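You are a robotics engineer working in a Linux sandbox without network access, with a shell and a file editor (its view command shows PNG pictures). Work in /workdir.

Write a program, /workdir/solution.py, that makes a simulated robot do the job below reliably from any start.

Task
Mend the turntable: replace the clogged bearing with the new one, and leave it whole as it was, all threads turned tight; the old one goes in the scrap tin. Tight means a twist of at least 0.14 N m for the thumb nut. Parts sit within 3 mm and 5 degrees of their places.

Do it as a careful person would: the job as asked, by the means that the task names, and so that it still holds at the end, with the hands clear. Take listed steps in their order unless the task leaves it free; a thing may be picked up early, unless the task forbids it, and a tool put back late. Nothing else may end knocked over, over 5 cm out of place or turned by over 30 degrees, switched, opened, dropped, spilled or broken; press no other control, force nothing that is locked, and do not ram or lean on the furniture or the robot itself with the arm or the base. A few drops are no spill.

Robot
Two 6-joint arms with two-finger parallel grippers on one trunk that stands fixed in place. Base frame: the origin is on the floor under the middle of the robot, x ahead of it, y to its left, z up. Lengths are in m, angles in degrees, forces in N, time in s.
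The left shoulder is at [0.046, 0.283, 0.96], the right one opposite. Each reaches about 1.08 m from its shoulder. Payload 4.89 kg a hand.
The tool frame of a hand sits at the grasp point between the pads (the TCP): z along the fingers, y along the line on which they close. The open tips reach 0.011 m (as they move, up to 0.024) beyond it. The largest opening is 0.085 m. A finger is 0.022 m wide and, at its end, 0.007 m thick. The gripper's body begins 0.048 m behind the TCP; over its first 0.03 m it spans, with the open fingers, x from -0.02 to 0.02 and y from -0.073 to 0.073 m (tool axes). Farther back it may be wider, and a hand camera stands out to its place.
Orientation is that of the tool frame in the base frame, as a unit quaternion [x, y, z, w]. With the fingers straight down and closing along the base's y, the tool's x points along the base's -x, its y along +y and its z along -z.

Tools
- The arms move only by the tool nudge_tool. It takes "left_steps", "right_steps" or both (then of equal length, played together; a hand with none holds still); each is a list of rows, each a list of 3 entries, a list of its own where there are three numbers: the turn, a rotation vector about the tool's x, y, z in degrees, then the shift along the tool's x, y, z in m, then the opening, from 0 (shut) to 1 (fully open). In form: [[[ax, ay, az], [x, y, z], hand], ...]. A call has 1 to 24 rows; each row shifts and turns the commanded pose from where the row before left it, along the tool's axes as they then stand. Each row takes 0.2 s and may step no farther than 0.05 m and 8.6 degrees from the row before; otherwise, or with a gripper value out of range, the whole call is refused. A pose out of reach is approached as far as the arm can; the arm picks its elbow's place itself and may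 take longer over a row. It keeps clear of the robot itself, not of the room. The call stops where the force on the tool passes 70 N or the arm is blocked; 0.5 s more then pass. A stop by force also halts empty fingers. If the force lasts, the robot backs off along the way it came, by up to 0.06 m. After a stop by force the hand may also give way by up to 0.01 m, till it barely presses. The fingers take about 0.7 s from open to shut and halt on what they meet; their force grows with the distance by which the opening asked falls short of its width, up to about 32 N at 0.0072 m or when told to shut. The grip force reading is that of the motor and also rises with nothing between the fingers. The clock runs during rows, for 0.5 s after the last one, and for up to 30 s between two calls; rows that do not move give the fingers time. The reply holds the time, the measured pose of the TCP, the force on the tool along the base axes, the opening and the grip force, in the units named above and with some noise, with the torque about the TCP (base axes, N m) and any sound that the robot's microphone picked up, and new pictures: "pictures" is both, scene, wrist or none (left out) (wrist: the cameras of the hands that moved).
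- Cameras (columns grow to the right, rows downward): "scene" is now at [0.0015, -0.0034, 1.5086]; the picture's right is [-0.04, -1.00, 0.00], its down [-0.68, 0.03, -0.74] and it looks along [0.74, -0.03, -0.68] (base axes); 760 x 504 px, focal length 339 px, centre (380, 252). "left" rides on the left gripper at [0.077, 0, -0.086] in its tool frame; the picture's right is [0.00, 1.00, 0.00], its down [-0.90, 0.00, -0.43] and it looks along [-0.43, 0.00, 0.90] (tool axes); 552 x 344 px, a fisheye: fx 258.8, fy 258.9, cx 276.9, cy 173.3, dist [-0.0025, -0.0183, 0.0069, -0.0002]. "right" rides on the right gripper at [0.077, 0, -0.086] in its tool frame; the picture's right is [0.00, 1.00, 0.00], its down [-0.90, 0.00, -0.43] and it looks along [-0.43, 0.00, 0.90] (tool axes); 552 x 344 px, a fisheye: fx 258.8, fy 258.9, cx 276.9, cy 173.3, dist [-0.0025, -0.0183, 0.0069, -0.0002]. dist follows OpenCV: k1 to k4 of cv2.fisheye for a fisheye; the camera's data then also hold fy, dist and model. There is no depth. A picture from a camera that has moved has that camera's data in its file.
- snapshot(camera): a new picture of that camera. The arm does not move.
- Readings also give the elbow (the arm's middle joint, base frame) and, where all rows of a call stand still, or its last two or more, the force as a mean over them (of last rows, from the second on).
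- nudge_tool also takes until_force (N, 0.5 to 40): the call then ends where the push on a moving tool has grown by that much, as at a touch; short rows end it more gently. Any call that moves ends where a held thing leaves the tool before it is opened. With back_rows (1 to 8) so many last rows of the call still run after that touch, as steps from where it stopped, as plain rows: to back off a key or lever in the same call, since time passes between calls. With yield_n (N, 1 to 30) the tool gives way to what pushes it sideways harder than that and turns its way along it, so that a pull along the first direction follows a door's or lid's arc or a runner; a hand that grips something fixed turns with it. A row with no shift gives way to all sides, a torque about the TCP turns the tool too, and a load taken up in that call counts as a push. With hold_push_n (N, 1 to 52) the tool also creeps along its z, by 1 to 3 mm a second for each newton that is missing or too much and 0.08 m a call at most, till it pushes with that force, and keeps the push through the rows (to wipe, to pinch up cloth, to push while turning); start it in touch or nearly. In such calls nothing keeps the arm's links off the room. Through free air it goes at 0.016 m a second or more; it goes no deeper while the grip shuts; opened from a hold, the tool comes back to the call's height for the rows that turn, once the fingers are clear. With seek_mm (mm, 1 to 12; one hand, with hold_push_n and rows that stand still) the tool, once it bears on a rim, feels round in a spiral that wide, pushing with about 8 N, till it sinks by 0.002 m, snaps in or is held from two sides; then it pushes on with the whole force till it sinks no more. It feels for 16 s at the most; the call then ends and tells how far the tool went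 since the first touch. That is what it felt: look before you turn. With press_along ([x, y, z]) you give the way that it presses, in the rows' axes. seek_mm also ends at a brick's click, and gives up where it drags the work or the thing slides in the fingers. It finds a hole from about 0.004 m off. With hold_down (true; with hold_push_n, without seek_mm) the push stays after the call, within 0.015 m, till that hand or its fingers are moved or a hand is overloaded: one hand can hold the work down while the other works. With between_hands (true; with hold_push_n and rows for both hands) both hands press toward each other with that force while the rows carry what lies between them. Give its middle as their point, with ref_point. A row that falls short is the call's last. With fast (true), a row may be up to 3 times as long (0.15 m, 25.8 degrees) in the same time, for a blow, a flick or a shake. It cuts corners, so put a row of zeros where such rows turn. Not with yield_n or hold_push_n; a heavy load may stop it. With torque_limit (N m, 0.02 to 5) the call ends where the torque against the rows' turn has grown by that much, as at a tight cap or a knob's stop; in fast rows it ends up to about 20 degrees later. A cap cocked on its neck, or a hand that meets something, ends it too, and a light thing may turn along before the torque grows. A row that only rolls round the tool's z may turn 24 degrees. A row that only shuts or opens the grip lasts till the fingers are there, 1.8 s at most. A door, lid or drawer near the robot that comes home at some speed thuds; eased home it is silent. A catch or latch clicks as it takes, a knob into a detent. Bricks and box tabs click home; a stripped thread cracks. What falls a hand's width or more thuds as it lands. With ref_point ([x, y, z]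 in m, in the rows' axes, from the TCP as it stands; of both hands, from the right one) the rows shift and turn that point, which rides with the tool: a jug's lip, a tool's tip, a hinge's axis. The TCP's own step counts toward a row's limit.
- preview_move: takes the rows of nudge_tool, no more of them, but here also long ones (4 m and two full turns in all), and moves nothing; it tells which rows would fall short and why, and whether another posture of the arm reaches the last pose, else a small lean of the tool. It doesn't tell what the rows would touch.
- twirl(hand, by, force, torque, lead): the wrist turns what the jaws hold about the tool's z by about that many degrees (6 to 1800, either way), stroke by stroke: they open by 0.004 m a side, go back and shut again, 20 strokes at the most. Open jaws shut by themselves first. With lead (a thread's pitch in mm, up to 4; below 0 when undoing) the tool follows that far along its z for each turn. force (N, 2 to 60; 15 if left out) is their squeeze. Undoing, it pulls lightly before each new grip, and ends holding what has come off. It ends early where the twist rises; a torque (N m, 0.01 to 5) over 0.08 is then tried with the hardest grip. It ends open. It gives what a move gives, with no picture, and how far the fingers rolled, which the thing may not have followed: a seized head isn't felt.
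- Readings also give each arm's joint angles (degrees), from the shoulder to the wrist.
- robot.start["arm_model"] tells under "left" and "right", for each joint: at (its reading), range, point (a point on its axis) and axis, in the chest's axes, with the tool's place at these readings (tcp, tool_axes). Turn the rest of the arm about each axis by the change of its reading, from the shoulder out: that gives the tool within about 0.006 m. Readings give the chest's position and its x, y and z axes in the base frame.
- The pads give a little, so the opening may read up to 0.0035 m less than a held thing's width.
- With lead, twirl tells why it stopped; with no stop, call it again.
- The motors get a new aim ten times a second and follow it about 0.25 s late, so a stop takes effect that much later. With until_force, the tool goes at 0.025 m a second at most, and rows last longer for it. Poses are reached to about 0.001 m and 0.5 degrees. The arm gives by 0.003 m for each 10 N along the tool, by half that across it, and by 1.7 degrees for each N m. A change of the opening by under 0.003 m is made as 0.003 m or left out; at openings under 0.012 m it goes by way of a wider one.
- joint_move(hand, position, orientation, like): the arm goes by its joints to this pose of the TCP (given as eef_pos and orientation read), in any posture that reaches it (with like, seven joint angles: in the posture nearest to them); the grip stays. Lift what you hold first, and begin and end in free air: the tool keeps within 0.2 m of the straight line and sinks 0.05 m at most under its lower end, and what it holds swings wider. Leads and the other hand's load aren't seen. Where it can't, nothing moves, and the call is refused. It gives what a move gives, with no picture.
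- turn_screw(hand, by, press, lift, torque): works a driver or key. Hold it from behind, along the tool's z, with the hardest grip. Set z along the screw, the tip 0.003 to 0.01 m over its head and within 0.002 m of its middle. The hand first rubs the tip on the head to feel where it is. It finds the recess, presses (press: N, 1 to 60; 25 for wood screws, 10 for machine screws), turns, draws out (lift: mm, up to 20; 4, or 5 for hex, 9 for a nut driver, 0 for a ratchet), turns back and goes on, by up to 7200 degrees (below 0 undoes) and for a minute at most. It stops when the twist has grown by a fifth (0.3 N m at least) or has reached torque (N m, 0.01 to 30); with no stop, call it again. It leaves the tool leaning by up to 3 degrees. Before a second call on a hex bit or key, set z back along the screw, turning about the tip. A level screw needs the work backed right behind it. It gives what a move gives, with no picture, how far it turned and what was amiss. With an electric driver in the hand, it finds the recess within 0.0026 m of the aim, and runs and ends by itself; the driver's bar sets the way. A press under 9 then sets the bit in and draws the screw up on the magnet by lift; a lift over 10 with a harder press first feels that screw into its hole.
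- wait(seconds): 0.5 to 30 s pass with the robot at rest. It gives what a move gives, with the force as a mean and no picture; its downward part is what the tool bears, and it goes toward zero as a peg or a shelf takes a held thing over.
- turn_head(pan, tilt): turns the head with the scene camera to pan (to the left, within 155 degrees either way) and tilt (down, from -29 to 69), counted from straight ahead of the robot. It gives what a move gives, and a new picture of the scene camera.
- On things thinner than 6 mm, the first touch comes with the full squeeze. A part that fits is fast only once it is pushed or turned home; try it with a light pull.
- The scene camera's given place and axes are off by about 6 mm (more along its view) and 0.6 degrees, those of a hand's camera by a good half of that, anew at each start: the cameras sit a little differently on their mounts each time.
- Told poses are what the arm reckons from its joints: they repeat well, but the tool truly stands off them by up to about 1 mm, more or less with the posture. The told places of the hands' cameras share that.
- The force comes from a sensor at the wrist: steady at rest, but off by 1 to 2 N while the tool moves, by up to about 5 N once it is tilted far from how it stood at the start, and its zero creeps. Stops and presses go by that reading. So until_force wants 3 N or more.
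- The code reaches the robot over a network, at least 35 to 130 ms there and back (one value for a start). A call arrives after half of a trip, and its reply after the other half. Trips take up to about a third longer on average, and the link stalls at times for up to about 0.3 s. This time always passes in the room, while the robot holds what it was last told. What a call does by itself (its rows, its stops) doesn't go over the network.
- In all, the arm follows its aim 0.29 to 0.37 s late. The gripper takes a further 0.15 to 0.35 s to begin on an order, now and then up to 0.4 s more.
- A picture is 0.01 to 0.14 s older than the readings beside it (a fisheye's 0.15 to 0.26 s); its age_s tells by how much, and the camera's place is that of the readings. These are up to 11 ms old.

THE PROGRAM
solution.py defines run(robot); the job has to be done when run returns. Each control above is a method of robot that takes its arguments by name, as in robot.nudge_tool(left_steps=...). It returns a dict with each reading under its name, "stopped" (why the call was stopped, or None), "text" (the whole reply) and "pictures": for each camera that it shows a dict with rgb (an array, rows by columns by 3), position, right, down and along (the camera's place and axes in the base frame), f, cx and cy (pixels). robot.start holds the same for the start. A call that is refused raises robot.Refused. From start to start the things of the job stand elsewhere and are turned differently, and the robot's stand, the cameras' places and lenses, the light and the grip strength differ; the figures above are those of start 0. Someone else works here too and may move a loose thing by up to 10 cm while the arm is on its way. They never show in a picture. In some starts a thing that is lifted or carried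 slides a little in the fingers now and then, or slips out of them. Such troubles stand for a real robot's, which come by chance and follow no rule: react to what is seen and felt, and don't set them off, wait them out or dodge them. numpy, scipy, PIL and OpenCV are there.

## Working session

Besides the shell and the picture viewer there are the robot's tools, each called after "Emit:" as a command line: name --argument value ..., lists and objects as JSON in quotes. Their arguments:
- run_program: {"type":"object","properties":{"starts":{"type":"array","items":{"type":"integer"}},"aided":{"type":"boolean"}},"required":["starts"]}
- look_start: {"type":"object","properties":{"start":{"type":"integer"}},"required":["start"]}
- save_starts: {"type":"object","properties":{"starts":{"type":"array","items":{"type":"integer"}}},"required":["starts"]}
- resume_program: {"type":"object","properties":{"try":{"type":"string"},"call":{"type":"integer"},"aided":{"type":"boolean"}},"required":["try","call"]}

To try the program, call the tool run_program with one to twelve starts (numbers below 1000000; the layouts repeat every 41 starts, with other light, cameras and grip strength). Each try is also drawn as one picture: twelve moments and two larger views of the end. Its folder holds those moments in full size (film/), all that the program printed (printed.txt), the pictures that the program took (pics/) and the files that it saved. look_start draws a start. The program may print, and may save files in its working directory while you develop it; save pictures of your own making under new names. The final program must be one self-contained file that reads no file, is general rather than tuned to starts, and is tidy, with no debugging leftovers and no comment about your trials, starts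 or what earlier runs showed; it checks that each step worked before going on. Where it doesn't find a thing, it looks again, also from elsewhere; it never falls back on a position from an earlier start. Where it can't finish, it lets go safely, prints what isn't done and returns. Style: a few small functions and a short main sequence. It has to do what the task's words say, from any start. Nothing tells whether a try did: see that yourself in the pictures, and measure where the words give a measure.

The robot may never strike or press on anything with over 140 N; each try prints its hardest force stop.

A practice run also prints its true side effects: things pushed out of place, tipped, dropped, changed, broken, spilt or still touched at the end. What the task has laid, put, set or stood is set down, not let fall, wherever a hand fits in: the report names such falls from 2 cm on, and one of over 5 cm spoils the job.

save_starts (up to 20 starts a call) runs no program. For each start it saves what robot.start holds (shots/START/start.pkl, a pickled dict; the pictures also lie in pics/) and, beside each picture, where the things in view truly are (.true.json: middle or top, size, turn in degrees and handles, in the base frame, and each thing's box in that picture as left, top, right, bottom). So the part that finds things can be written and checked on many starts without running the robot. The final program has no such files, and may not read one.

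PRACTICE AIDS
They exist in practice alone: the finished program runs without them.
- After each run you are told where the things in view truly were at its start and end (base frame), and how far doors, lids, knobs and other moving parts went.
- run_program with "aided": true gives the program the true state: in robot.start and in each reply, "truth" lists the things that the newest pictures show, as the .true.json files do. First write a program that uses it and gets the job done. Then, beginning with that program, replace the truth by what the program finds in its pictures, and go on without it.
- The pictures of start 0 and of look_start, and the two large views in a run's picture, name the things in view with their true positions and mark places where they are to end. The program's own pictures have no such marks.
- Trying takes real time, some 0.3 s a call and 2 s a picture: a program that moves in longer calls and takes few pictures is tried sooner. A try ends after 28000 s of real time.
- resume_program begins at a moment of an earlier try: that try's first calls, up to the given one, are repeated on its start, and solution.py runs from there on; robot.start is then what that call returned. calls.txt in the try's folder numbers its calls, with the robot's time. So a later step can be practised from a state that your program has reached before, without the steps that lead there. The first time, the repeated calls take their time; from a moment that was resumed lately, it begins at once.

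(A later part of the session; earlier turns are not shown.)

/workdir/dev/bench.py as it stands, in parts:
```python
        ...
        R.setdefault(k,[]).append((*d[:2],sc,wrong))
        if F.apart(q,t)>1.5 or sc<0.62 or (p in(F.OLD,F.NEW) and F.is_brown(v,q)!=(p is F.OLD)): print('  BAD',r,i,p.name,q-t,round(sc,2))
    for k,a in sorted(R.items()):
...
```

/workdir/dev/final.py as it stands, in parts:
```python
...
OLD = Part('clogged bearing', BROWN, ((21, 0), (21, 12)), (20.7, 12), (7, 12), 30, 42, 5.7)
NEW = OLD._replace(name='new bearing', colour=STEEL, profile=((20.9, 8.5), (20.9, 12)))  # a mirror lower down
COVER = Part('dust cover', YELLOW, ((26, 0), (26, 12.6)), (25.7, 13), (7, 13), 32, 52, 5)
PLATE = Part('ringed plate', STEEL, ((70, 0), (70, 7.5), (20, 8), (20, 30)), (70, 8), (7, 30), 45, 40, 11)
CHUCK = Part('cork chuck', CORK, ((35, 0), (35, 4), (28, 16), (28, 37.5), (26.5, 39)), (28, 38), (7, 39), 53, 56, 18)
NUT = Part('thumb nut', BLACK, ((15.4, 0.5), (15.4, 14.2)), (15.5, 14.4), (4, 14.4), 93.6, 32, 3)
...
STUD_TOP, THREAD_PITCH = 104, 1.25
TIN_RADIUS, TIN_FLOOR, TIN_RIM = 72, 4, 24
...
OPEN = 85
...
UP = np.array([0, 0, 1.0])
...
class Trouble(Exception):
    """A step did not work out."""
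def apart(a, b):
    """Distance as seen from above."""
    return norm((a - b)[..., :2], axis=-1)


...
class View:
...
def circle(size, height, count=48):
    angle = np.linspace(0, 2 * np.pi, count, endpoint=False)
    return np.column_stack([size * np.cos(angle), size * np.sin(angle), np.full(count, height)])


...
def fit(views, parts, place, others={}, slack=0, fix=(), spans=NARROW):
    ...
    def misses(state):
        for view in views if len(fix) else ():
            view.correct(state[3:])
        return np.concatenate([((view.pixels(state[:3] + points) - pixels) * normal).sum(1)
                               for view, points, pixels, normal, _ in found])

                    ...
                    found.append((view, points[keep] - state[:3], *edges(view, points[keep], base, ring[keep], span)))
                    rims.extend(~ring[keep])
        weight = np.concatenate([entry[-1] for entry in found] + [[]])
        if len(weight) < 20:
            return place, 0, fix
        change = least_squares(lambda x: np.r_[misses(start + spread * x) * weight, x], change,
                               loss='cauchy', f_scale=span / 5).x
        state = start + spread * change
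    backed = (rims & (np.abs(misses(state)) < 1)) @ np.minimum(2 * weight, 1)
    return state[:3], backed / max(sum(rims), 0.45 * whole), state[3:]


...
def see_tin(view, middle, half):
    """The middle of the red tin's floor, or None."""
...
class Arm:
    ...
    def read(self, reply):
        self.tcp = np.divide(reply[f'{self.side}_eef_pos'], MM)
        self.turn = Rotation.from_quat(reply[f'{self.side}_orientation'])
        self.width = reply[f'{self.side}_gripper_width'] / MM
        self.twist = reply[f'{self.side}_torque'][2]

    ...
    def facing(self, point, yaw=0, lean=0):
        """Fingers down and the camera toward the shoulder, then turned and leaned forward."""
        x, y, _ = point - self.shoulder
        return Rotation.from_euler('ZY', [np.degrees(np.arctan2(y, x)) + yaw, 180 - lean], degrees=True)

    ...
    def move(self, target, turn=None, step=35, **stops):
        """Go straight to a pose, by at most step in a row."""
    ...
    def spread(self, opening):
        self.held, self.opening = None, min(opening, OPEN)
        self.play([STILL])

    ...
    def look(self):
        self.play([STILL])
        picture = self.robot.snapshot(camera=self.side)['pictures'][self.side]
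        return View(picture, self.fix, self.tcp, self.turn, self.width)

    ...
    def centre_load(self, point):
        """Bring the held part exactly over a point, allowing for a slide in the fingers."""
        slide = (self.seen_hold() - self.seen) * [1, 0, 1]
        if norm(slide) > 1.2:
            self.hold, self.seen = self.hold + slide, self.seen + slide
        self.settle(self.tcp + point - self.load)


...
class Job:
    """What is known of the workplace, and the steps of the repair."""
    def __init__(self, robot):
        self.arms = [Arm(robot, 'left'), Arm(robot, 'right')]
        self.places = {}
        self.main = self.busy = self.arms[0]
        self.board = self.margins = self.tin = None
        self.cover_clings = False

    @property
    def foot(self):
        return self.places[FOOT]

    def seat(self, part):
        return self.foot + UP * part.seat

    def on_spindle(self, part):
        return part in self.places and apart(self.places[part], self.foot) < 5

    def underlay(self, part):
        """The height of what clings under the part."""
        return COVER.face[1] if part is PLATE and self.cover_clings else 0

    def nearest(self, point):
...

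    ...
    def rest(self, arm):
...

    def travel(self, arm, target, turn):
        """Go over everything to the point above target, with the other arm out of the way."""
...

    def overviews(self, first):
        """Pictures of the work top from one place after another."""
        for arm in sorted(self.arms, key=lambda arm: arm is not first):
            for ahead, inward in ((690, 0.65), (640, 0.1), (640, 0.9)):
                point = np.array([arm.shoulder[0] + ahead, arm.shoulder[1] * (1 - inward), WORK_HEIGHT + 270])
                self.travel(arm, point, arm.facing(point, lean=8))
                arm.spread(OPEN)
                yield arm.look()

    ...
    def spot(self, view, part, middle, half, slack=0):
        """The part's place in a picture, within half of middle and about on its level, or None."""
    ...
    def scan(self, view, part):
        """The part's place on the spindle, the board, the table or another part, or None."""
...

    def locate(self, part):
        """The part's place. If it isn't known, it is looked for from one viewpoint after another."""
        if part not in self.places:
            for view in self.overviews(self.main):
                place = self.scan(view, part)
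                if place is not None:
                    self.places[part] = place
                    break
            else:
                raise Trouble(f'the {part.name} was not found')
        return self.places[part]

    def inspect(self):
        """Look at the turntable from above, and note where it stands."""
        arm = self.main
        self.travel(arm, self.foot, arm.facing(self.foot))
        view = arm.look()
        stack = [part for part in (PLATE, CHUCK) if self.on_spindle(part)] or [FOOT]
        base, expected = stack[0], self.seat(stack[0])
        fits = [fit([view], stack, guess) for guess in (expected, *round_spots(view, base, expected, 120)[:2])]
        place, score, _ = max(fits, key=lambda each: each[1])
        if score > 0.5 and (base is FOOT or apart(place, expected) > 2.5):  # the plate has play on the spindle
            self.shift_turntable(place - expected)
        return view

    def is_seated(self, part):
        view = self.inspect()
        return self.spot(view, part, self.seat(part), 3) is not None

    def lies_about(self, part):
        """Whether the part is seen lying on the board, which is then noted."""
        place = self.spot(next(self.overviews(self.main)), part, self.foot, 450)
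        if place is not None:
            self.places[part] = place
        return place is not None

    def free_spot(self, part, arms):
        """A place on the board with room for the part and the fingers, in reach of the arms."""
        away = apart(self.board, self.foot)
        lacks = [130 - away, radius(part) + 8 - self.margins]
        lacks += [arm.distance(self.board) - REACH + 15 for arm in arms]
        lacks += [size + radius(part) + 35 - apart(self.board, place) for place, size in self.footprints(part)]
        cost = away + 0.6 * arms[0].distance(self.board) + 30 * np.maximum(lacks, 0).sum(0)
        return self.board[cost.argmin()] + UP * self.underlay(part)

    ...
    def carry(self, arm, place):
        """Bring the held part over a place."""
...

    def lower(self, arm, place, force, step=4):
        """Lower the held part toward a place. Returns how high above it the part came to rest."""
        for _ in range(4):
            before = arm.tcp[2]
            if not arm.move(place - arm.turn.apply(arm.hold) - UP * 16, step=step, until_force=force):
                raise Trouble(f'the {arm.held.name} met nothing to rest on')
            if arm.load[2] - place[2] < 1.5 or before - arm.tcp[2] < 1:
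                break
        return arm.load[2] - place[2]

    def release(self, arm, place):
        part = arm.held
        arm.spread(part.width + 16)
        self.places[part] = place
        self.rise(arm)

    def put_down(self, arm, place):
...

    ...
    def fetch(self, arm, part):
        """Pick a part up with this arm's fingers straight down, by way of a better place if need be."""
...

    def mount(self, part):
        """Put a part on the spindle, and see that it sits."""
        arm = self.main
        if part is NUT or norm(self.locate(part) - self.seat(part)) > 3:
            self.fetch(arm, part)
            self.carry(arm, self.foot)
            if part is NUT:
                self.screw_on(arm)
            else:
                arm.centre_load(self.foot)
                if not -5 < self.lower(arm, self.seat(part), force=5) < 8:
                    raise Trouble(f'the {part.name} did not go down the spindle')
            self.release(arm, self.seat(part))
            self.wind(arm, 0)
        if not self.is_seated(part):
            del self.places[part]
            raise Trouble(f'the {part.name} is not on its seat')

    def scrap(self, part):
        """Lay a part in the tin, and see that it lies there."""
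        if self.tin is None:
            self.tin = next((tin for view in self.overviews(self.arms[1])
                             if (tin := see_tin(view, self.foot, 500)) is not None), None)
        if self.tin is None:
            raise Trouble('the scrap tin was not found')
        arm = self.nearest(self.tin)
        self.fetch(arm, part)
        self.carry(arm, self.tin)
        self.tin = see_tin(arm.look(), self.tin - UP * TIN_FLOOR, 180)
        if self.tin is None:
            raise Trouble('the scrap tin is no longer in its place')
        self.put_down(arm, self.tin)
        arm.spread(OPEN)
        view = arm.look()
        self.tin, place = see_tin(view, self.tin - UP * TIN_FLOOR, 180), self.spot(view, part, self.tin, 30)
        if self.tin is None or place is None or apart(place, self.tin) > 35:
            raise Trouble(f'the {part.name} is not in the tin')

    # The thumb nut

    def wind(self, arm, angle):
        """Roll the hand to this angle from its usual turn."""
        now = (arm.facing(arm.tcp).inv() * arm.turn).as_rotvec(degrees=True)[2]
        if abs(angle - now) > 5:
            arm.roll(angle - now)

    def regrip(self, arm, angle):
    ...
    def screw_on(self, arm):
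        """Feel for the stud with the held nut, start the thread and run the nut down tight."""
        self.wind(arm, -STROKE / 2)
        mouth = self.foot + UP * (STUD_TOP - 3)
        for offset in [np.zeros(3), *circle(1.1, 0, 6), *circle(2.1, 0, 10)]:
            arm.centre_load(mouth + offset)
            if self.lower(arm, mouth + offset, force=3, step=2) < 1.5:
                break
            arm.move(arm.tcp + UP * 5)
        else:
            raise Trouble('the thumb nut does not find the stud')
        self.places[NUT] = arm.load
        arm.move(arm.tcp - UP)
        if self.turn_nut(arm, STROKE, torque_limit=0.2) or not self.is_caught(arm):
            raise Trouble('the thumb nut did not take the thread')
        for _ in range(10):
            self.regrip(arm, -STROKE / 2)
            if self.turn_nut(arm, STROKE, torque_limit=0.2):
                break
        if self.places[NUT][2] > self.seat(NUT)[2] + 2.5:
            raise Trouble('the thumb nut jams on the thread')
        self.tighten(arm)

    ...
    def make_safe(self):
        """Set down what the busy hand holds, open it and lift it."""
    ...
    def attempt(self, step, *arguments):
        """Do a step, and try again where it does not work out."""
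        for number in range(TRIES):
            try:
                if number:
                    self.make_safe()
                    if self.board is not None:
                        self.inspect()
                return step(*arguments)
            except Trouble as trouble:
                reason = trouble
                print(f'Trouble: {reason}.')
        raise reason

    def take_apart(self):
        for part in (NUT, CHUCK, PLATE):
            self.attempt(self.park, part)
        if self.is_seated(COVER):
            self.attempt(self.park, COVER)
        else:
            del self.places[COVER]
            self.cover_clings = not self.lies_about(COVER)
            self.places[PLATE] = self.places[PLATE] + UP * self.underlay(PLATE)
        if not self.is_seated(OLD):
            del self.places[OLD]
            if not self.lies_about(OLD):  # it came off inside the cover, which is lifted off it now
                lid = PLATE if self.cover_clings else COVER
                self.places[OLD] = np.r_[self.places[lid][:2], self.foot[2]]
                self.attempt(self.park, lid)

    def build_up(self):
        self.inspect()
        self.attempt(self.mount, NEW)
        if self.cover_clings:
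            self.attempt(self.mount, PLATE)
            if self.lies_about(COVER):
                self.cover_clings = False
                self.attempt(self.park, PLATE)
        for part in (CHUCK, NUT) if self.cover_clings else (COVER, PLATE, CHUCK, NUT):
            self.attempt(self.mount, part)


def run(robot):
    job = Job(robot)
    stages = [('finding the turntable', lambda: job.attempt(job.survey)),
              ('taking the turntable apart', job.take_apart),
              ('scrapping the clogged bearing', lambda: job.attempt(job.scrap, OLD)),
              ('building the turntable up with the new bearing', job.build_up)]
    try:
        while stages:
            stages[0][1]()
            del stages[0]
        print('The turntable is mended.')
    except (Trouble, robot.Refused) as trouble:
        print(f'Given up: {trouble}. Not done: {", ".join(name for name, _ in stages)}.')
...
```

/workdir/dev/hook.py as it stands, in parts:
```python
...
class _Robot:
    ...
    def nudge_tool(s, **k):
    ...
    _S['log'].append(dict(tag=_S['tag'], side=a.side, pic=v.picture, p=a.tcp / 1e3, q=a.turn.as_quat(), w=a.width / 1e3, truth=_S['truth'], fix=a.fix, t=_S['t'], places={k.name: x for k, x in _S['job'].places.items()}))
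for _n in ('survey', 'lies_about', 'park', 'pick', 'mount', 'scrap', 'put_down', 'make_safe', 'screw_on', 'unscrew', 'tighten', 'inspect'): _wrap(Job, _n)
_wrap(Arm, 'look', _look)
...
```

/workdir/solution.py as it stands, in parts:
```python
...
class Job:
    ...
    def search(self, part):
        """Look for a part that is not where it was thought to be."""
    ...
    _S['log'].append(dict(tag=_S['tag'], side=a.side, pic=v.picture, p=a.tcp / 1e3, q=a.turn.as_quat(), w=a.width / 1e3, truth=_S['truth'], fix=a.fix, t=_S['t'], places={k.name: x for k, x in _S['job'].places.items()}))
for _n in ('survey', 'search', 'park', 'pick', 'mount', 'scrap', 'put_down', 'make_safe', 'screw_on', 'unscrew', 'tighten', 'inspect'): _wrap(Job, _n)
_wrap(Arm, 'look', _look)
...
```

```bash
cd /workdir; python3 - <<'E'
s=open('dev/final.py').read()
def rep(a,b,n=1):
    global s
    assert s.count(a)==n,(a,s.count(a)); s=s.replace(a,b)
a=s.index('    def locate(self'); b=s.index('    def inspect(self')
s=s[:a]+'''    def search(self, part, count=None):
        """Look for a part from one viewpoint after another. Tells whether it was found."""
        for view in islice(self.overviews(self.main), count):
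            place = self.scan(view, part)
            if place is not None:
                self.places[part] = place
                return True
        return False

    def locate(self, part):
        if part not in self.places and not self.search(part):
            raise Trouble(f'the {part.name} was not found')
        return self.places[part]

'''+s[b:]
a=s.index('    def lies_about(self'); b=s.index('    def free_spot(self')
s=s[:a]+'''    def is_in_sight(self, part):
        """Whether the part is seen on its seat or anywhere else."""
        if self.is_seated(part):
            return True
        self.places.pop(part, None)
        return self.search(part, len(self.viewpoints))

'''+s[b:]
rep("for ahead, inward in ((690, 0.65), (640, 0.1), (640, 0.9)):","for ahead, inward in self.viewpoints:")
rep("        self.cover_clings = False\n\n    @property","        self.cover_clings = False\n        self.viewpoints = [(690, 0.65), (640, 0.1), (640, 0.9)]  # ahead of a shoulder, and toward the middle\n\n    @property")
rep('''                print(f'Trouble: {reason}.')
''','''                print(f'Trouble: {reason}.')
                if number:
                    self.viewpoints.append(self.viewpoints.pop(0))
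''')
a=s.index('    def take_apart(self')
s=s[:a]+'''    def take_apart(self):
        for part in (NUT, CHUCK, PLATE):
            self.attempt(self.park, part)
        self.cover_clings = not self.attempt(self.is_in_sight, COVER)
        self.places[PLATE] = self.places[PLATE] + UP * self.underlay(PLATE)
        if self.on_spindle(COVER):
            self.attempt(self.park, COVER)
        if not self.attempt(self.is_in_sight, OLD):  # it came off inside the cover, which is lifted off it now
            lid = PLATE if self.cover_clings else COVER
            self.places[OLD] = np.r_[self.places[lid][:2], self.foot[2]]
            self.attempt(self.park, lid)

    def build_up(self):
        self.attempt(self.inspect)
        self.attempt(self.mount, NEW)
        if self.cover_clings:
            self.attempt(self.mount, PLATE)
            if self.attempt(self.is_in_sight, COVER):  # it was left behind after all
                self.cover_clings = False
                self.attempt(self.park, PLATE)
        for part in (CHUCK, NUT) if self.cover_clings else (COVER, PLATE, CHUCK, NUT):
            self.attempt(self.mount, part)


def run(robot):
    job = Job(robot)
    stages = [('finding the turntable', lambda: job.attempt(job.survey)),
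              ('taking the turntable apart', job.take_apart),
              ('scrapping the clogged bearing', lambda: job.attempt(job.scrap, OLD)),
              ('building the turntable up with the new bearing', job.build_up)]
    try:
        while stages:
            stages[0][1]()
            del stages[0]
        print('The turntable is mended.')
    except (Trouble, robot.Refused) as trouble:
        print(f'Given up: {trouble}. Not done: {", ".join(name for name, _ in stages)}.')
    try:
        job.make_safe()
        job.rest(job.busy)
    except (Trouble, robot.Refused) as trouble:
        print(f'The hands could not be taken clear: {trouble}.')
'''
a=s.index('    def scrap(self'); b=s.index('    # The thumb nut')
s=s[:a]+'''    def find_tin(self):
        for view in self.overviews(self.arms[1]):
            self.tin = see_tin(view, self.foot, 500)
            if self.tin is not None:
                return
        raise Trouble('the scrap tin was not found')

    def scrap(self, part):
        """Lay a part in the tin, and see that it lies there."""
        if self.tin is None:
            self.find_tin()
        arm = self.nearest(self.tin)
        if apart(self.locate(part), self.tin) > 35:
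            self.fetch(arm, part)
            self.carry(arm, self.tin)
            self.tin = see_tin(arm.look(), self.tin - UP * TIN_FLOOR, 180)
            if self.tin is None:
                raise Trouble('the scrap tin is no longer in its place')
            self.put_down(arm, self.tin)
        self.travel(arm, self.tin, arm.facing(self.tin))
        arm.spread(OPEN)
        view = arm.look()
        self.tin, place = see_tin(view, self.tin - UP * TIN_FLOOR, 180), self.spot(view, part, self.tin, 40)
        if self.tin is None or place is None or apart(place, self.tin) > 35:
            del self.places[part]
            raise Trouble(f'the {part.name} is not in the tin')

'''+s[b:]
open('dev/final.py','w').write(s)
h=open('dev/hook.py').read().replace("'lies_about'","'search'"); open('dev/hook.py','w').write(h)
E
sed -i 's/ or (p in(F.OLD,F.NEW) and F.is_brown(v,q)!=(p is F.OLD))/ or not F.looks_like(v,p,q,others)/' dev/bench.py
(OMP_NUM_THREADS=1 python3 dev/bench.py 014_0 014_1 014_3 014_4 014_5 014_7 013_13 013_17 > /tmp/b1 2>&1 &  OMP_NUM_THREADS=1 python3 dev/bench.py 014_10 014_11 014_12 014_14 014_15 014_16 013_18 013_43 > /tmp/b2 2>&1; wait); cat /tmp/b1 /tmp/b2; cat dev/holds.py
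```

```text
  BAD 014_7 37 ringed plate [ 0.43 -0.12  0.  ] 0.6
clogged bearing board far 13 mean [ 0.17 -0.12] sd [0.28 0.5 ] score min/med 0.87 0.96 wrong 0.28
clogged bearing board near 5 mean [-0.22 -0.56] sd [0.18 0.18] score min/med 0.88 0.89 wrong 0.27
clogged bearing spindle far 8 mean [0.11 0.05] sd [0.23 0.33] score min/med 0.92 0.94 wrong 0.23
clogged bearing spindle near 8 mean [-0.25 -0.06] sd [0.17 0.3 ] score min/med 0.82 0.86 wrong 0.37
cork chuck board far 12 mean [-0.07 -0.14] sd [0.19 0.4 ] score min/med 0.79 0.94 wrong 0.34
cork chuck board near 6 mean [-0.24 -0.04] sd [0.19 0.27] score min/med 0.93 0.95 wrong 0.24
cork chuck spindle far 18 mean [-0.01  0.01] sd [0.31 0.25] score min/med 0.9 0.97 wrong 0.46
cork chuck spindle near 6 mean [-0.34  0.03] sd [0.18 0.16] score min/med 0.89 0.95 wrong 0.36
dust cover board far 2 mean [-0.14 -0.85] sd [0.03 0.15] score min/med 0.91 0.93 wrong 0.14
dust cover board near 1 mean [-0.28 -0.77] sd [0. 0.] score min/med 0.9 0.9 wrong 0.21
dust cover spindle far 3 mean [0.12 0.12] sd [0.17 0.18] score min/med 0.98 0.98 wrong 0.0
dust cover spindle near 1 mean [-0.13 -0.02] sd [0. 0.] score min/med 0.99 0.99 wrong 0.29
new bearing board far 11 mean [-0.03  0.04] sd [0.19 0.16] score min/med 0.76 0.8 wrong 0.25
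new bearing board near 9 mean [-0.3   0.07] sd [0.3  0.23] score min/med 0.68 0.82 wrong 0.28
new bearing spindle far 8 mean [-0.48 -0.17] sd [0.36 0.31] score min/med 0.75 0.84 wrong 0.34
ringed plate board far 10 mean [ 0.1  -0.11] sd [0.29 0.3 ] score min/med 0.66 0.73 wrong 0.39
ringed plate board near 8 mean [-0.13 -0.07] sd [0.25 0.4 ] score min/med 0.6 0.7 wrong 0.31
ringed plate spindle far 17 mean [ 0.01 -0.02] sd [0.19 0.3 ] score min/med 0.65 0.88 wrong 0.41
ringed plate spindle near 7 mean [-0.14  0.04] sd [0.13 0.09] score min/med 0.69 0.8 wrong 0.39
thumb nut board far 8 mean [-0.04 -0.01] sd [0.26 0.28] score min/med 1.0 1.0 wrong 0.18
thumb nut board near 8 mean [-0.27  0.04] sd [0.34 0.32] score min/med 0.92 0.96 wrong 0.31
thumb nut spindle far 14 mean [-0.06 -0.  ] sd [0.29 0.13] score min/med 0.82 0.91 wrong 0.36
thumb nut spindle near 10 mean [-0.01 -0.07] sd [0.18 0.15] score min/med 0.79 0.88 wrong 0.35
  BAD 014_11 37 ringed plate [-0.59  0.11  0.  ] 0.51
  BAD 014_15 43 ringed plate [-0.04 -0.49  0.  ] 0.6
  BAD 014_15 44 ringed plate [-0.1 -0.4  0. ] 0.56
  BAD 013_43 52 ringed plate [ 0.59 -0.36  0.  ] 0.6
  BAD 013_43 53 ringed plate [ 0.07 -0.39  0.  ] 0.6
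clogged bearing board far 11 mean [ 0.24 -0.07] sd [0.36 0.46] score min/med 0.86 0.92 wrong 0.3
clogged bearing board near 3 mean [-0.3  -0.36] sd [0.13 0.17] score min/med 0.88 0.98 wrong 0.26
clogged bearing spindle far 8 mean [0.21 0.01] sd [0.38 0.21] score min/med 0.87 0.92 wrong 0.22
clogged bearing spindle near 8 mean [-0.11 -0.05] sd [0.32 0.22] score min/med 0.82 0.91 wrong 0.31
cork chuck board far 8 mean [0.   0.06] sd [0.54 0.36] score min/med 0.9 0.96 wrong 0.31
cork chuck board near 4 mean [-0.01 -0.07] sd [0.53 0.33] score min/med 0.91 0.94 wrong 0.19
cork chuck spindle far 17 mean [0.05 0.01] sd [0.3  0.22] score min/med 0.89 0.97 wrong 0.43
cork chuck spindle near 5 mean [-0.42 -0.02] sd [0.32 0.24] score min/med 0.91 0.94 wrong 0.37
dust cover board far 2 mean [-0.2  -0.17] sd [0.42 0.45] score min/med 0.9 0.9 wrong 0.0
dust cover board near 2 mean [-0.25  0.14] sd [0.49 0.52] score min/med 0.81 0.82 wrong 0.24
dust cover spindle far 6 mean [-0.06  0.08] sd [0.16 0.06] score min/med 0.96 0.97 wrong 0.27
dust cover spindle near 2 mean [-0.04 -0.02] sd [0.19 0.11] score min/med 0.89 0.93 wrong 0.31
new bearing board far 9 mean [-0.15  0.11] sd [0.27 0.14] score min/med 0.66 0.83 wrong 0.34
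new bearing board near 9 mean [-0.37 -0.07] sd [0.39 0.11] score min/med 0.66 0.81 wrong 0.36
new bearing spindle far 8 mean [-0.65  0.06] sd [0.33 0.3 ] score min/med 0.71 0.84 wrong 0.33
ringed plate board far 10 mean [-0.12 -0.14] sd [0.44 0.3 ] score min/med 0.6 0.65 wrong 0.32
ringed plate board near 9 mean [-0.07 -0.12] sd [0.47 0.3 ] score min/med 0.51 0.62 wrong 0.34
ringed plate spindle far 15 mean [-0.1 -0. ] sd [0.26 0.25] score min/med 0.76 0.83 wrong 0.42
ringed plate spindle near 7 mean [-0.06 -0.11] sd [0.21 0.08] score min/med 0.63 0.68 wrong 0.43
thumb nut board far 6 mean [ 0.19 -0.2 ] sd [0.43 0.24] score min/med 1.0 1.0 wrong 0.15
thumb nut board near 6 mean [ 0.05 -0.1 ] sd [0.43 0.16] score min/med 0.93 0.96 wrong 0.26
thumb nut spindle far 13 mean [-0.05 -0.02] sd [0.15 0.17] score min/med 0.8 0.91 wrong 0.41
thumb nut spindle near 9 mean [ 0.03 -0.12] sd [0.22 0.14] score min/med 0.79 0.88 wrong 0.36
import sys,re; sys.path.insert(0,'dev'); from bench import *
for r in sys.argv[1:]:
    L=load(r); prev=None; print(r,end=': ')
    for l in open(f'runs/{r.replace("_","_start")}/out.txt'):
        m=re.search(r'pick \w+ (.*)',l)
        if m: p=NAME[m[1]]; prev=None
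        m=re.search(r'hold (\d+) \[(.*?)\]',l)
        if m:
            e=L[int(m[1])]; h=np.array(m[2].split(),float); R=Rotation.from_quat(e['q']); v=mk(e)
            q,sc,_=F.fit([v],[p],v.tcp+R.apply(h),slack=8,spans=(10,6,3,2,2)); d=R.inv().apply(q-v.tcp)-h
            if prev is not None: print(p.name.split()[-1][:3],(d-prev[0]).round(1),round(min(prev[1],sc),2),end="|")
            prev=d,sc
    print()
```

```bash
cd /workdir; python3 - <<'E'
s=open('dev/final.py').read()
def rep(a,b,n=1):
    global s
    assert s.count(a)==n,(a,s.count(a)); s=s.replace(a,b)
rep('''    backed = (rims & (np.abs(misses(state)) < 1)) @ np.minimum(2 * weight, 1)
    return state[:3], backed / max(sum(rims), 0.45 * whole), state[3:]''','''    backed = (np.abs(misses(state)) < 1) * np.minimum(2 * weight, 1)
    sought = np.maximum(rims, backed).sum()  # drawn rings are faint, and count only where they are seen
    return state[:3], backed.sum() / max(sought, 0.45 * whole), state[3:]''')
open('dev/final.py','w').write(s)
E
(OMP_NUM_THREADS=1 python3 dev/bench.py 014_0 014_1 014_3 014_4 014_5 014_7 013_13 013_17 > /tmp/b1 2>&1 &  OMP_NUM_THREADS=1 python3 dev/bench.py 014_10 014_11 014_12 014_14 014_15 014_16 013_18 013_43 > /tmp/b2 2>&1; wait); cat /tmp/b1 /tmp/b2 | grep -i 'plate\|BAD'; OMP_NUM_THREADS=1 python3 dev/t9.py | grep -v 'n=0\|clogged';  python3 dev/holds.py 014_4 014_11 014_15
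```

```text
ringed plate board far 10 mean [ 0.1  -0.11] sd [0.29 0.3 ] score min/med 0.85 0.87 wrong 0.53
ringed plate board near 8 mean [-0.13 -0.07] sd [0.25 0.4 ] score min/med 0.8 0.85 wrong 0.44
ringed plate spindle far 17 mean [ 0.01 -0.02] sd [0.19 0.3 ] score min/med 0.85 0.95 wrong 0.54
ringed plate spindle near 7 mean [-0.14  0.04] sd [0.13 0.09] score min/med 0.86 0.91 wrong 0.52
ringed plate board far 10 mean [-0.12 -0.14] sd [0.44 0.3 ] score min/med 0.8 0.83 wrong 0.5
ringed plate board near 9 mean [-0.07 -0.12] sd [0.47 0.3 ] score min/med 0.76 0.81 wrong 0.48
ringed plate spindle far 15 mean [-0.1 -0. ] sd [0.26 0.25] score min/med 0.88 0.92 wrong 0.57
ringed plate spindle near 7 mean [-0.06 -0.11] sd [0.21 0.08] score min/med 0.81 0.83 wrong 0.55
013_13 n=1 T=0.8
013_17 n=5 T=0.9
   scan 25 right new bearing [818.06 366.84 749.68] [821. 379. 750.]
013_43 n=1 T=1.7
   scan 28 right ringed plate None [931. 294. 750.]
014_1 n=1 T=0.9
   scan 25 right new bearing [743.35 134.4  749.95] [893. 270. 750.]
014_15 n=5 T=1.3
   scan 48 left ringed plate None [743. 264. 763.]
014_16 n=5 T=0.8
014_4 n=1 T=0.5
014_5 n=1 T=0.7
014_4: bea [0.1 0.3 0.4] 0.9|cov [-0.5 -0.2  0.2] 0.85|pla [ 0.3 -0.2  4.1] 0.85|pla [ 0.2 -0.2  0.3] 0.83|chu [-0.1 -0.2  0.1] 0.94|nut [-0.5 -0.3  0. ] 0.91|
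014_11: bea [ 0.  -0.5 -0.2] 0.8|pla [-0.1 -0.1 -0.7] 0.74|chu [-0.4 -0.3  0.1] 0.91|nut [0.2 0.4 0.3] 0.9|
014_15: bea [ 0.3  0.2 -0.9] 0.78|
```

```bash
cd /workdir; python3 - <<'E'
s=open('dev/final.py').read()
def rep(a,b,n=1):
    global s
    assert s.count(a)==n,(a,s.count(a)); s=s.replace(a,b)
rep('''np.minimum(2 * weight, 1)
    sought''','''np.minimum(2 * weight, 1) * np.where(rims, 1, 0.4)
    sought''')
open('dev/final.py','w').write(s)
E
(OMP_NUM_THREADS=1 python3 dev/bench.py 014_0 014_1 014_3 014_4 014_5 014_7 013_13 013_17 > /tmp/b1 2>&1 &  OMP_NUM_THREADS=1 python3 dev/bench.py 014_10 014_11 014_12 014_14 014_15 014_16 013_18 013_43 > /tmp/b2 2>&1; wait); cat /tmp/b1 /tmp/b2 | grep -i 'plate\|BAD'; python3 dev/holds.py 014_4 014_11 014_15; cat dev/final.py dev/hook.py > solution.py; python3 -c "import ast;ast.parse(open('solution.py').read())"; python3 -m pyflakes dev/final.py 2>&1 | head
```

```text
ringed plate board far 10 mean [ 0.1  -0.11] sd [0.29 0.3 ] score min/med 0.78 0.82 wrong 0.46
ringed plate board near 8 mean [-0.13 -0.07] sd [0.25 0.4 ] score min/med 0.72 0.79 wrong 0.36
ringed plate spindle far 17 mean [ 0.01 -0.02] sd [0.19 0.3 ] score min/med 0.77 0.92 wrong 0.46
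ringed plate spindle near 7 mean [-0.14  0.04] sd [0.13 0.09] score min/med 0.79 0.86 wrong 0.44
ringed plate board far 10 mean [-0.12 -0.14] sd [0.44 0.3 ] score min/med 0.71 0.75 wrong 0.4
ringed plate board near 9 mean [-0.07 -0.12] sd [0.47 0.3 ] score min/med 0.65 0.73 wrong 0.4
ringed plate spindle far 15 mean [-0.1 -0. ] sd [0.26 0.25] score min/med 0.83 0.88 wrong 0.49
ringed plate spindle near 7 mean [-0.06 -0.11] sd [0.21 0.08] score min/med 0.73 0.76 wrong 0.48
014_4: bea [0.1 0.3 0.4] 0.9|cov [-0.5 -0.2  0.2] 0.85|pla [ 0.3 -0.2  4.1] 0.79|pla [ 0.2 -0.2  0.3] 0.75|chu [-0.1 -0.2  0.1] 0.94|nut [-0.5 -0.3  0. ] 0.91|
014_11: bea [ 0.  -0.5 -0.2] 0.8|pla [-0.1 -0.1 -0.7] 0.63|chu [-0.4 -0.3  0.1] 0.91|nut [0.2 0.4 0.3] 0.9|
014_15: bea [ 0.3  0.2 -0.9] 0.78|
python3.13: No module named pyflakes
```

Emit:
run_program --starts '[15,16,4,5]' --aided true

```text
start 15: the program ran to its end; ended at 724 s after 467 calls; force stops 0; side effects: none; picture: runs/015_start15/film.png
truly, at the start (base frame, m): new bearing middle [0.874, 0.289, 0.756], turned 108.0 degrees; ringed plate middle [0.815, 0.1, 0.81], turned -90.0 degrees; cork chuck middle [0.815, 0.1, 0.822], turned -90.0 degrees; thumb nut middle [0.815, 0.1, 0.851], turned -90.0 degrees; scrap tin top [0.835, -0.14, 0.754], turned -90.0 degrees; repair ware board middle [0.795, 0.1, 0.745], turned -90.0 degrees; turntable foot middle [0.815, 0.1, 0.802], turned -90.0 degrees; scrap tin middle [0.835, -0.14, 0.762], turned -90.0 degrees
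truly, at the end (base frame, m): ringed plate middle [0.816, 0.099, 0.81], turned -90.0 degrees; cork chuck middle [0.815, 0.099, 0.822], turned -89.0 degrees; thumb nut middle [0.815, 0.099, 0.851], turned 148.0 degrees; clogged bearing middle [0.839, -0.142, 0.76], turned -115.0 degrees; scrap tin top [0.835, -0.14, 0.754], turned -90.0 degrees
Trouble: the clogged bearing slipped out of the fingers.
Trouble: the cork chuck is no longer in its place.
The turntable is mended.

start 16: the program ran to its end; ended at 724 s after 466 calls; force stops 0; side effects: none; picture: runs/015_start16/film.png
truly, at the start (base frame, m): new bearing middle [0.881, 0.366, 0.756], turned 69.0 degrees; ringed plate middle [0.815, 0.1, 0.81], turned -90.0 degrees; cork chuck middle [0.815, 0.1, 0.822], turned -90.0 degrees; thumb nut middle [0.815, 0.1, 0.851], turned -90.0 degrees; scrap tin top [0.835, -0.14, 0.754], turned -90.0 degrees; scrap tin middle [0.835, -0.14, 0.762], turned -90.0 degrees; turntable foot middle [0.815, 0.1, 0.802], turned -90.0 degrees; repair ware board middle [0.795, 0.1, 0.745], turned -90.0 degrees
truly, at the end (base frame, m): ringed plate middle [0.814, 0.099, 0.81], turned -90.0 degrees; cork chuck middle [0.815, 0.098, 0.822], turned -90.0 degrees; thumb nut middle [0.815, 0.099, 0.851], turned 137.0 degrees; clogged bearing middle [0.84, -0.143, 0.76], turned -112.0 degrees; scrap tin top [0.835, -0.14, 0.754], turned -90.0 degrees
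The turntable is mended.

start 4: the program ran to its end; ended at 696 s after 436 calls; force stops 0; side effects: none; picture: runs/015_start4/film.png
truly, at the start (base frame, m): new bearing middle [0.818, 0.231, 0.756], turned 142.0 degrees; ringed plate middle [0.815, 0.0, 0.81], turned -90.0 degrees; cork chuck middle [0.815, 0.0, 0.822], turned -90.0 degrees; thumb nut middle [0.815, 0.0, 0.851], turned -90.0 degrees; scrap tin top [0.835, -0.24, 0.754], turned -90.0 degrees; repair ware board middle [0.795, 0.0, 0.745], turned -90.0 degrees; turntable foot middle [0.815, 0.0, 0.802], turned -90.0 degrees; scrap tin middle [0.835, -0.24, 0.762], turned -90.0 degrees
truly, at the end (base frame, m): ringed plate middle [0.816, 0.0, 0.81], turned -89.0 degrees; cork chuck middle [0.815, 0.0, 0.822], turned -91.0 degrees; thumb nut middle [0.815, 0.0, 0.851], turned 148.0 degrees; clogged bearing middle [0.839, -0.239, 0.76], turned -106.0 degrees; scrap tin top [0.835, -0.24, 0.754], turned -90.0 degrees; scrap tin middle [0.835, -0.24, 0.762], turned -90.0 degrees
The turntable is mended.

start 5: the program ran to its end; ended at 678 s after 458 calls; force stops 0; side effects: none; picture: runs/015_start5/film.png
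truly, at the start (base frame, m): new bearing middle [0.741, 0.119, 0.756], turned -53.0 degrees; ringed plate middle [0.815, -0.05, 0.81], turned -90.0 degrees; cork chuck middle [0.815, -0.05, 0.822], turned -90.0 degrees; thumb nut middle [0.815, -0.05, 0.851], turned -90.0 degrees; scrap tin top [0.835, -0.29, 0.754], turned -90.0 degrees; scrap tin middle [0.835, -0.29, 0.762], turned -90.0 degrees
truly, at the end (base frame, m): new bearing middle [0.814, -0.051, 0.786], turned -65.0 degrees; ringed plate middle [0.814, -0.05, 0.81], turned -90.0 degrees; cork chuck middle [0.815, -0.05, 0.822], turned -90.0 degrees; thumb nut middle [0.815, -0.05, 0.851], turned 158.0 degrees; clogged bearing middle [0.839, -0.289, 0.76], turned -107.0 degrees; scrap tin top [0.835, -0.29, 0.754], turned -90.0 degrees; scrap tin middle [0.835, -0.29, 0.762], turned -90.0 degrees
Trouble: the new bearing did not go down the spindle.
The turntable is mended.
```

```bash
cd /workdir; grep -n -B12 -A22 TROUBLE runs/015_start15/out.txt | cut -c1-200; echo; grep -n -B12 -A22 TROUBLE runs/015_start5/out.txt | cut -c1-200
```

```text
61- 289.6   spot 28 dust cover 70 None truth ?
62- 289.6   inspect
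63- 293.3  foot [815.4  99.2 750.5] err [ 0.4 -0.8  0.5] None
64- 293.3  spot 29 clogged bearing 3 [815.   99.8 780.5] err [-0.  -0.2  0.5] 0
65- 293.3  scrap clogged bearing
66- 293.3   park clogged bearing right
67- 293.3    pick left clogged bearing
68- 300.1     spot 30 clogged bearing 25 [815.1  99.9 780.5] err [ 0.1 -0.1  0.5] 0
69- 304.1     spot 31 clogged bearing 5 [815.3  99.5 780.5] err [ 0.3 -0.5  0.5] 0
70- 309.6     grip [-0.3  0.  27. ] w 41.599999999999994
71- 310.5     hold 32 [-0.3  0.  27. ] seen [ 0.3 -0.3 26.5] err [ 1.2 -0.7  0.5] 0
72- 317.1     STOP row 5 (left hand): the held thing left the tool; the commanded p [] [815.3  99.6 874.3] F [-0.1, 0.2, 0.0] T [-0.02, 0.0, -0.03] w 0.029
73: 317.1     TROUBLE the clogged bearing slipped out of the fingers
74- 317.1  make_safe
75- 319.9   inspect
76- 322.0  foot [815.3  99.4 750.5] err [ 0.3 -0.6  0.5] None
77- 322.0  scrap clogged bearing
78- 322.0   search clogged bearing
79- 326.4    spot 34 clogged bearing 4 [815.1  99.  780.5] err [0.1 0.  0.5] 0
80- 326.4   park clogged bearing right
81- 326.4    pick left clogged bearing
82- 333.9     spot 35 clogged bearing 25 [814.9  99.  780.5] err [-0.1 -0.   0.5] 0
83- 338.0     spot 36 clogged bearing 5 [815.5  99.1 780.5] err [0.5 0.1 0.5] 0
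84- 340.3     grip [ 0.   0.  27.5] w 41.300000000000004
85- 341.2     hold 37 [ 0.   0.  27.5] seen [ 0.3 -0.3 27.3] err [ 0.4 -0.   0.5] 0
86- 348.4    put_down left [735.2  -4.3 750.5]
87- 355.6     lowered -0.4 off [ 0.7 -0.2]
88- 359.4   pick right clogged bearing
89- 373.8    spot 38 clogged bearing 25 [734.8  -4.4 750.5] err [-0.2 -0.4  0.5] 0
90- 377.9    spot 39 clogged bearing 5 [734.7  -4.4 750.5] err [-0.3 -0.4  0.5] 0
91- 383.5    grip [-0.5 -0.  27.2] w 40.300000000000004
92- 384.4    hold 40 [-0.5 -0.  27.2] seen [-0.8 -0.2 27.3] err [-0.4 -0.2  0.5] 0
93- 394.9   put_down right [ 838.2 -141.3  754.5]
94- 401.1    lowered 0.2 off [ 0.4 -0.3]
95- 408.9   spot 42 clogged bearing 40 [ 838.5 -142.1  754.5] err [-0.5 -0.1  0.5] 0
--
143- 507.8   spot 57 dust cover 450 None truth ?
144- 507.8   spot 57 dust cover 450 None truth ?
145- 507.8   spot 57 dust cover 66 None truth ?
146- 507.8   spot 57 dust cover 15.4 None truth ?
147- 507.8   spot 57 dust cover 35 None truth ?
148- 507.8   spot 57 dust cover 21 None truth ?
149- 507.8   spot 57 dust cover 20.9 None truth ?
150- 507.8   spot 57 dust cover 70 None truth ?
151- 507.8  mount cork chuck
152- 507.8   pick left cork chuck
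153- 516.5    spot 58 cork chuck 25 None true [686.  39. 750.] 0
154- 516.5    spot 58 cork chuck 25 None true [686.  39. 750.] 0
155: 516.5    TROUBLE the cork chuck is no longer in its place
156- 516.5  make_safe
157- 518.4   inspect
158- 521.3  foot [815.3  99.2 750.5] err [ 0.3 -0.8  0.5] None
159- 521.3  mount cork chuck
160- 521.3   search cork chuck
161- 525.3    spot 60 cork chuck 4 None true [686.  39. 750.] 0
162- 525.3    spot 60 cork chuck 450 [686.6  38.3 750.5] err [ 0.6 -0.7  0.5] 0
163- 525.3   pick left cork chuck
164- 533.9    spot 61 cork chuck 25 [686.1  39.2 750.5] err [0.1 0.2 0.5] 0
165- 538.1    spot 62 cork chuck 5 [686.   39.1 750.5] err [-0.   0.1  0.5] 0
166- 543.6    grip [-0.3  0.  37.3] w 55.599999999999994
167- 544.5    hold 63 [-0.3  0.  37.3] seen [-0.1  0.1 37. ] err [-0.   0.1  0.5] 0
168- 555.0   hold 64 [-0.3  0.  37.3] seen [-0.1  0.1 37. ] err [ 0.4 -0.7  1.1] 0
169- 559.3   lowered 0.1 off [ 0.3 -0.1]
170- 562.3    inspect
171- 564.3   foot [815.3  99.2 750.5] err [ 0.3 -0.8  0.5] None
172- 564.3   spot 65 cork chuck 3 [815.2  99.1 803.5] err [0.2 0.1 0.5] 0
173- 564.3  mount thumb nut
174- 564.3   pick left thumb nut
175- 571.5    spot 66 thumb nut 25 [695.  150.7 750.5] err [ 0.  -0.3  0.5] 0
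176- 575.4    spot 67 thumb nut 5 [695.7 151.  750.5] err [ 0.7 -0.   0.5] 0
177- 581.0    grip [ 0.2  0.  26.6] w 30.8

72- 320.6    lowered 0.2 off [1. 0.]
73- 327.7   spot 34 clogged bearing 40 [ 838.5 -290.   753.5] err [-0.5 -1.  -0.5] 0
74- 327.7   inspect
75- 331.0  foot [814.8 -50.7 749.5] err [-0.2 -0.7 -0.5] None
76- 331.0  mount new bearing
77- 331.0   pick right new bearing
78- 338.6    spot 36 new bearing 25 [741.7 118.4 749.5] err [ 0.7 -0.6 -0.5] 0
79- 342.5    spot 37 new bearing 5 [741.5 118.4 749.5] err [ 0.5 -0.6 -0.5] 0
80- 347.8    grip [ 0.9 -0.  27.4] w 42.0
81- 348.7    hold 38 [ 0.9 -0.  27.4] seen [ 1.5  0.1 26.6] err [ 0.4 -0.4 -0.5] 0
82- 359.2   hold 39 [ 0.9 -0.  27.4] seen [ 1.4 -0.  26.8] err [ 1.1 -0.5 -0.8] 0
83- 366.4   lowered 49.9 off [ 0.3 -0.6]
84: 366.4   TROUBLE the new bearing did not go down the spindle
85- 366.4  make_safe
86- 366.4   put_down right [731.1  49.2 749.5]
87- 375.3    lowered -0.2 off [ 0.7 -1. ]
88- 379.1   inspect
89- 381.6  foot [814.7 -50.8 749.5] err [-0.3 -0.8 -0.5] None
90- 381.6  mount new bearing
91- 381.6   pick right new bearing
92- 388.4    spot 41 new bearing 25 [731.3  48.  749.5] err [ 0.3 -1.  -0.5] 0
93- 392.2    spot 42 new bearing 5 [731.7  48.3 749.5] err [ 0.7 -0.7 -0.5] 0
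94- 397.4    grip [-0.2 -0.  27.4] w 40.699999999999996
95- 398.2    hold 43 [-0.2 -0.  27.4] seen [ 0.7  0.2 26.1] err [ 0.6 -0.5 -0.5] 0
96- 408.4   hold 44 [-0.2 -0.  27.4] seen [ 0.2  0.2 26.6] err [ 0.8 -0.3 -0.5] 0
97- 417.1   lowered -0.0 off [ 0. -0.]
98- 421.7    inspect
99- 423.7   foot [814.8 -51.  749.5] err [-0.2 -1.  -0.5] None
100- 423.7   spot 45 new bearing 3 [815.  -51.3 779.5] err [ 1.  -0.3 -0.5] 0
101- 423.7  mount ringed plate
102- 423.7   pick right ringed plate
103- 430.6    spot 46 ringed plate 25 [ 707.6 -230.7  762.5] err [-0.4 -0.7 -0.5] 0
104- 434.7    spot 47 ringed plate 5 [ 708.1 -230.9  762.5] err [ 0.1 -0.9 -0.5] 0
105- 440.0    grip [ 0.  -0.  33.4] w 40.0
106- 440.8    hold 48 [ 0.  -0.  33.4] seen [ 0.4 -0.4 32.9] err [ 1.1 -0.8 -0.6] 0
```

```bash
cd /workdir; grep -n 'chuck' runs/015_start15/out.txt | head -20; grep -n 'put_down' runs/015_start15/out.txt; head -20 runs/015_start5/out.txt; awk '$0 ~ /3(59|6[0-7])\./' runs/015_start5/calls.txt | cut -c1-250; ls runs/015_start5
```

```text
15: 205.5  park cork chuck
16: 205.5   pick left cork chuck
17: 210.5    spot 19 cork chuck 25 [815.4  99.5 803.5] err [ 0.4 -0.5  0.5] 0
18: 214.7    spot 20 cork chuck 5 [815.5  99.4 803.5] err [ 0.5 -0.6  0.5] 0
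151: 507.8  mount cork chuck
152: 507.8   pick left cork chuck
153: 516.5    spot 58 cork chuck 25 None true [686.  39. 750.] 0
154: 516.5    spot 58 cork chuck 25 None true [686.  39. 750.] 0
155: 516.5    TROUBLE the cork chuck is no longer in its place
159: 521.3  mount cork chuck
160: 521.3   search cork chuck
161: 525.3    spot 60 cork chuck 4 None true [686.  39. 750.] 0
162: 525.3    spot 60 cork chuck 450 [686.6  38.3 750.5] err [ 0.6 -0.7  0.5] 0
163: 525.3   pick left cork chuck
164: 533.9    spot 61 cork chuck 25 [686.1  39.2 750.5] err [0.1 0.2 0.5] 0
165: 538.1    spot 62 cork chuck 5 [686.   39.1 750.5] err [-0.   0.1  0.5] 0
172: 564.3   spot 65 cork chuck 3 [815.2  99.1 803.5] err [0.2 0.1 0.5] 0
13: 194.7   put_down left [695.2 151.7 750.5]
21: 228.1   put_down left [675.2  67.7 750.5]
29: 258.9   put_down left [751.2 259.7 750.5]
86: 348.4    put_down left [735.2  -4.3 750.5]
93: 394.9   put_down right [ 838.2 -141.3  754.5]
   0.0  survey
  32.9   cal left [ 1.8 -0.6 -7.2  0.   0.4  0.2] [815.1 -49.4 749.8] err [ 0.1  0.6 -0.2] None
  62.8   cal right [ 5.5  1.7  1.3 -0.1  0.6  0. ] [815.1 -50.8 749.5] err [ 0.1 -0.8 -0.5] None
  62.8   search new bearing
  67.0    spot 15 new bearing 4 None true [741. 119. 750.] 0
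  67.0    spot 15 new bearing 450 [739.9 119.6 749.5] err [-1.1  0.6 -0.5] 0
  67.0  park thumb nut
  67.0   pick right thumb nut
  72.5    spot 16 thumb nut 25 [815.1 -50.8 843.1] err [ 0.1 -0.8 -0.9] 0
  76.3    spot 17 thumb nut 5 [815.6 -50.8 843.1] err [ 0.6 -0.8 -0.9] 0
  76.3    unscrew right
 188.3    hold 18 [-0.   0.  25.6] seen [-0.3 -0.1 26.5] err [ 0.2 -0.4  0.1] 0
 193.4   put_down right [ 699.1 -110.8  749.5]
 200.5    lowered -0.0 off [0.3 0.7]
 204.3  park cork chuck
 204.3   pick right cork chuck
 209.1    spot 19 cork chuck 25 [814.6 -50.8 802.5] err [-0.4 -0.8 -0.5] 0
 213.3    spot 20 cork chuck 5 [815.4 -50.6 802.5] err [ 0.4 -0.6 -0.5] 0
 218.6    grip [ 0.4  0.  37.3] w 56.099999999999994
 219.5    hold 21 [ 0.4  0.  37.3] seen [ 0.9  0.1 36.9] err [ 0.5 -0.8 -0.5] 0
246 359.2 s nudge_tool
247 359.3 s snapshot
248 360.4 s nudge_tool
249 361.4 s nudge_tool
250 362.5 s nudge_tool
251 365.3 s nudge_tool
252 366.4 s nudge_tool
253 367.9 s nudge_tool
calls.txt
film
film.png
log.pkl
out.txt
pics
printed.txt
solution.py
```

```bash
cd /workdir; cat > solution.py <<'E'
import numpy as np
from scipy.spatial.transform import Rotation
def show(t,r): print(t, r['stopped'] and r['stopped'][:40], np.round(np.array(r['right_eef_pos'])*1e3,1), r['right_ft_force'], r['right_torque'])
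def run(robot):
    r=robot.start; show('start',r)
    r=robot.nudge_tool(right_steps=[[[0,0,0],[0,0,0],0]]*2); show('still',r); F0=np.array(r['right_ft_force'])
    for k in range(5):
        r=robot.nudge_tool(right_steps=[[[0,0,0],[0,0,0.004],0]]*20,until_force=5); show('push',r)
        r=robot.nudge_tool(right_steps=[[[0,0,0],[0,0,0],0]]*2); show('still',r)
        if r['right_eef_pos'][2]<0.81: break
        F=(np.array(r['right_ft_force'])-F0)*[1,1,0]; d=F/np.linalg.norm(F)*0.0005
        s=Rotation.from_quat(r['right_orientation']).inv().apply(d)
        r=robot.nudge_tool(right_steps=[[[0,0,0],s.tolist(),0],[[0,0,0],[0,0,0],0]]); show('side',r)
E
```

```text
(no output)
```

Emit:
resume_program --try "015_start5" --call 250

```text
start 5: the program ran to its end; ended at 373 s after 6 calls; force stops 0; side effects: chuck bearing is still touched; picture: runs/016_start5/film.png
truly, at the start (base frame, m): new bearing middle [0.741, 0.119, 0.756], turned -53.0 degrees; ringed plate middle [0.815, -0.05, 0.81], turned -90.0 degrees; cork chuck middle [0.815, -0.05, 0.822], turned -90.0 degrees; thumb nut middle [0.815, -0.05, 0.851], turned -90.0 degrees; scrap tin top [0.835, -0.29, 0.754], turned -90.0 degrees; scrap tin middle [0.835, -0.29, 0.762], turned -90.0 degrees
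truly, at the end (base frame, m): new bearing middle [0.814, -0.051, 0.786], turned -65.0 degrees; ringed plate middle [0.708, -0.23, 0.778], turned -99.0 degrees; cork chuck middle [0.675, -0.026, 0.769], turned -84.0 degrees; thumb nut middle [0.699, -0.11, 0.757], turned 1.0 degrees; clogged bearing middle [0.839, -0.289, 0.76], turned -107.0 degrees; scrap tin top [0.835, -0.29, 0.754], turned -90.0 degrees; turntable foot middle [0.815, -0.05, 0.802], turned -90.0 degrees; repair ware board middle [0.795, -0.05, 0.745], turned -90.0 degrees; scrap tin middle [0.835, -0.29, 0.762], turned -90.0 degrees; turntable leaflet middle [1.118, -0.054, 0.873], turned -97.0 degrees
start None [814.8 -50.9 894. ] [0.0, -0.7, -1.3] [0.11, 0.02, 0.01]
still None [814.8 -50.9 893.9] [0.2, -0.1, -1.3] [0.03, 0.04, 0.01]
push stopped in row 12 (right hand): the forc [815.8 -50.5 855.8] [0.8, 0.1, -1.4] [0.05, 0.1, 0.02]
still None [815.8 -50.5 855.8] [0.7, 0.3, -1.9] [0.04, 0.06, 0.02]
side None [815.8 -50.5 855.8] [0.4, 0.4, -1.8] [0.01, 0.05, 0.02]
push stopped in row 14 (right hand): the forc [815.7 -50.7 806.6] [0.8, 0.7, 0.2] [-0.02, 0.05, 0.04]
still None [815.7 -50.7 806.6] [0.6, 0.5, -0.3] [-0.01, 0.04, 0.04]
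```

```bash
cd /workdir; python3 - <<'E'
s=open('dev/final.py').read()
def rep(a,b,n=1):
    global s
    assert s.count(a)==n,(a,s.count(a)); s=s.replace(a,b)
rep('''    def release(self, arm, place):''','''    def feel_on(self, arm, place, leeway, **push):
        """Lower the held part on the spindle to a place. Where it snags, try a little to each side."""
        for offset in [np.zeros(3), *circle(1.1, 0, 6), *circle(2.1, 0, 10)]:
            arm.centre_load(place + offset)
            if self.lower(arm, place + offset, **push) < leeway:
                return
            arm.move(arm.tcp + UP * 5)
        raise Trouble(f'the {arm.held.name} does not go on the spindle')

    def release(self, arm, place):''')
rep('''                arm.centre_load(self.foot)
                if not -5 < self.lower(arm, self.seat(part), force=5) < 8:
                    raise Trouble(f'the {part.name} did not go down the spindle')
''','''                self.feel_on(arm, self.seat(part), 6, force=5, step=4)
''')
rep('''        mouth = self.foot + UP * (STUD_TOP - 3)
        for offset in [np.zeros(3), *circle(1.1, 0, 6), *circle(2.1, 0, 10)]:
            arm.centre_load(mouth + offset)
            if self.lower(arm, mouth + offset, force=3, step=2) < 1.5:
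                break
            arm.move(arm.tcp + UP * 5)
        else:
            raise Trouble('the thumb nut does not find the stud')
''','''        self.feel_on(arm, self.foot + UP * (STUD_TOP - 3), 1.5, force=3, step=2)
''')
rep("def lower(self, arm, place, force, step=4):","def lower(self, arm, place, force, step):")
rep("        return self.spot(view, part, self.seat(part), 3) is not None","        return any(self.spot(view, part, self.seat(part), 3, slack) is not None for slack in (0, 2))")
open('dev/final.py','w').write(s)
E
cat dev/final.py dev/hook.py > solution.py
```

```text
(no output)
```

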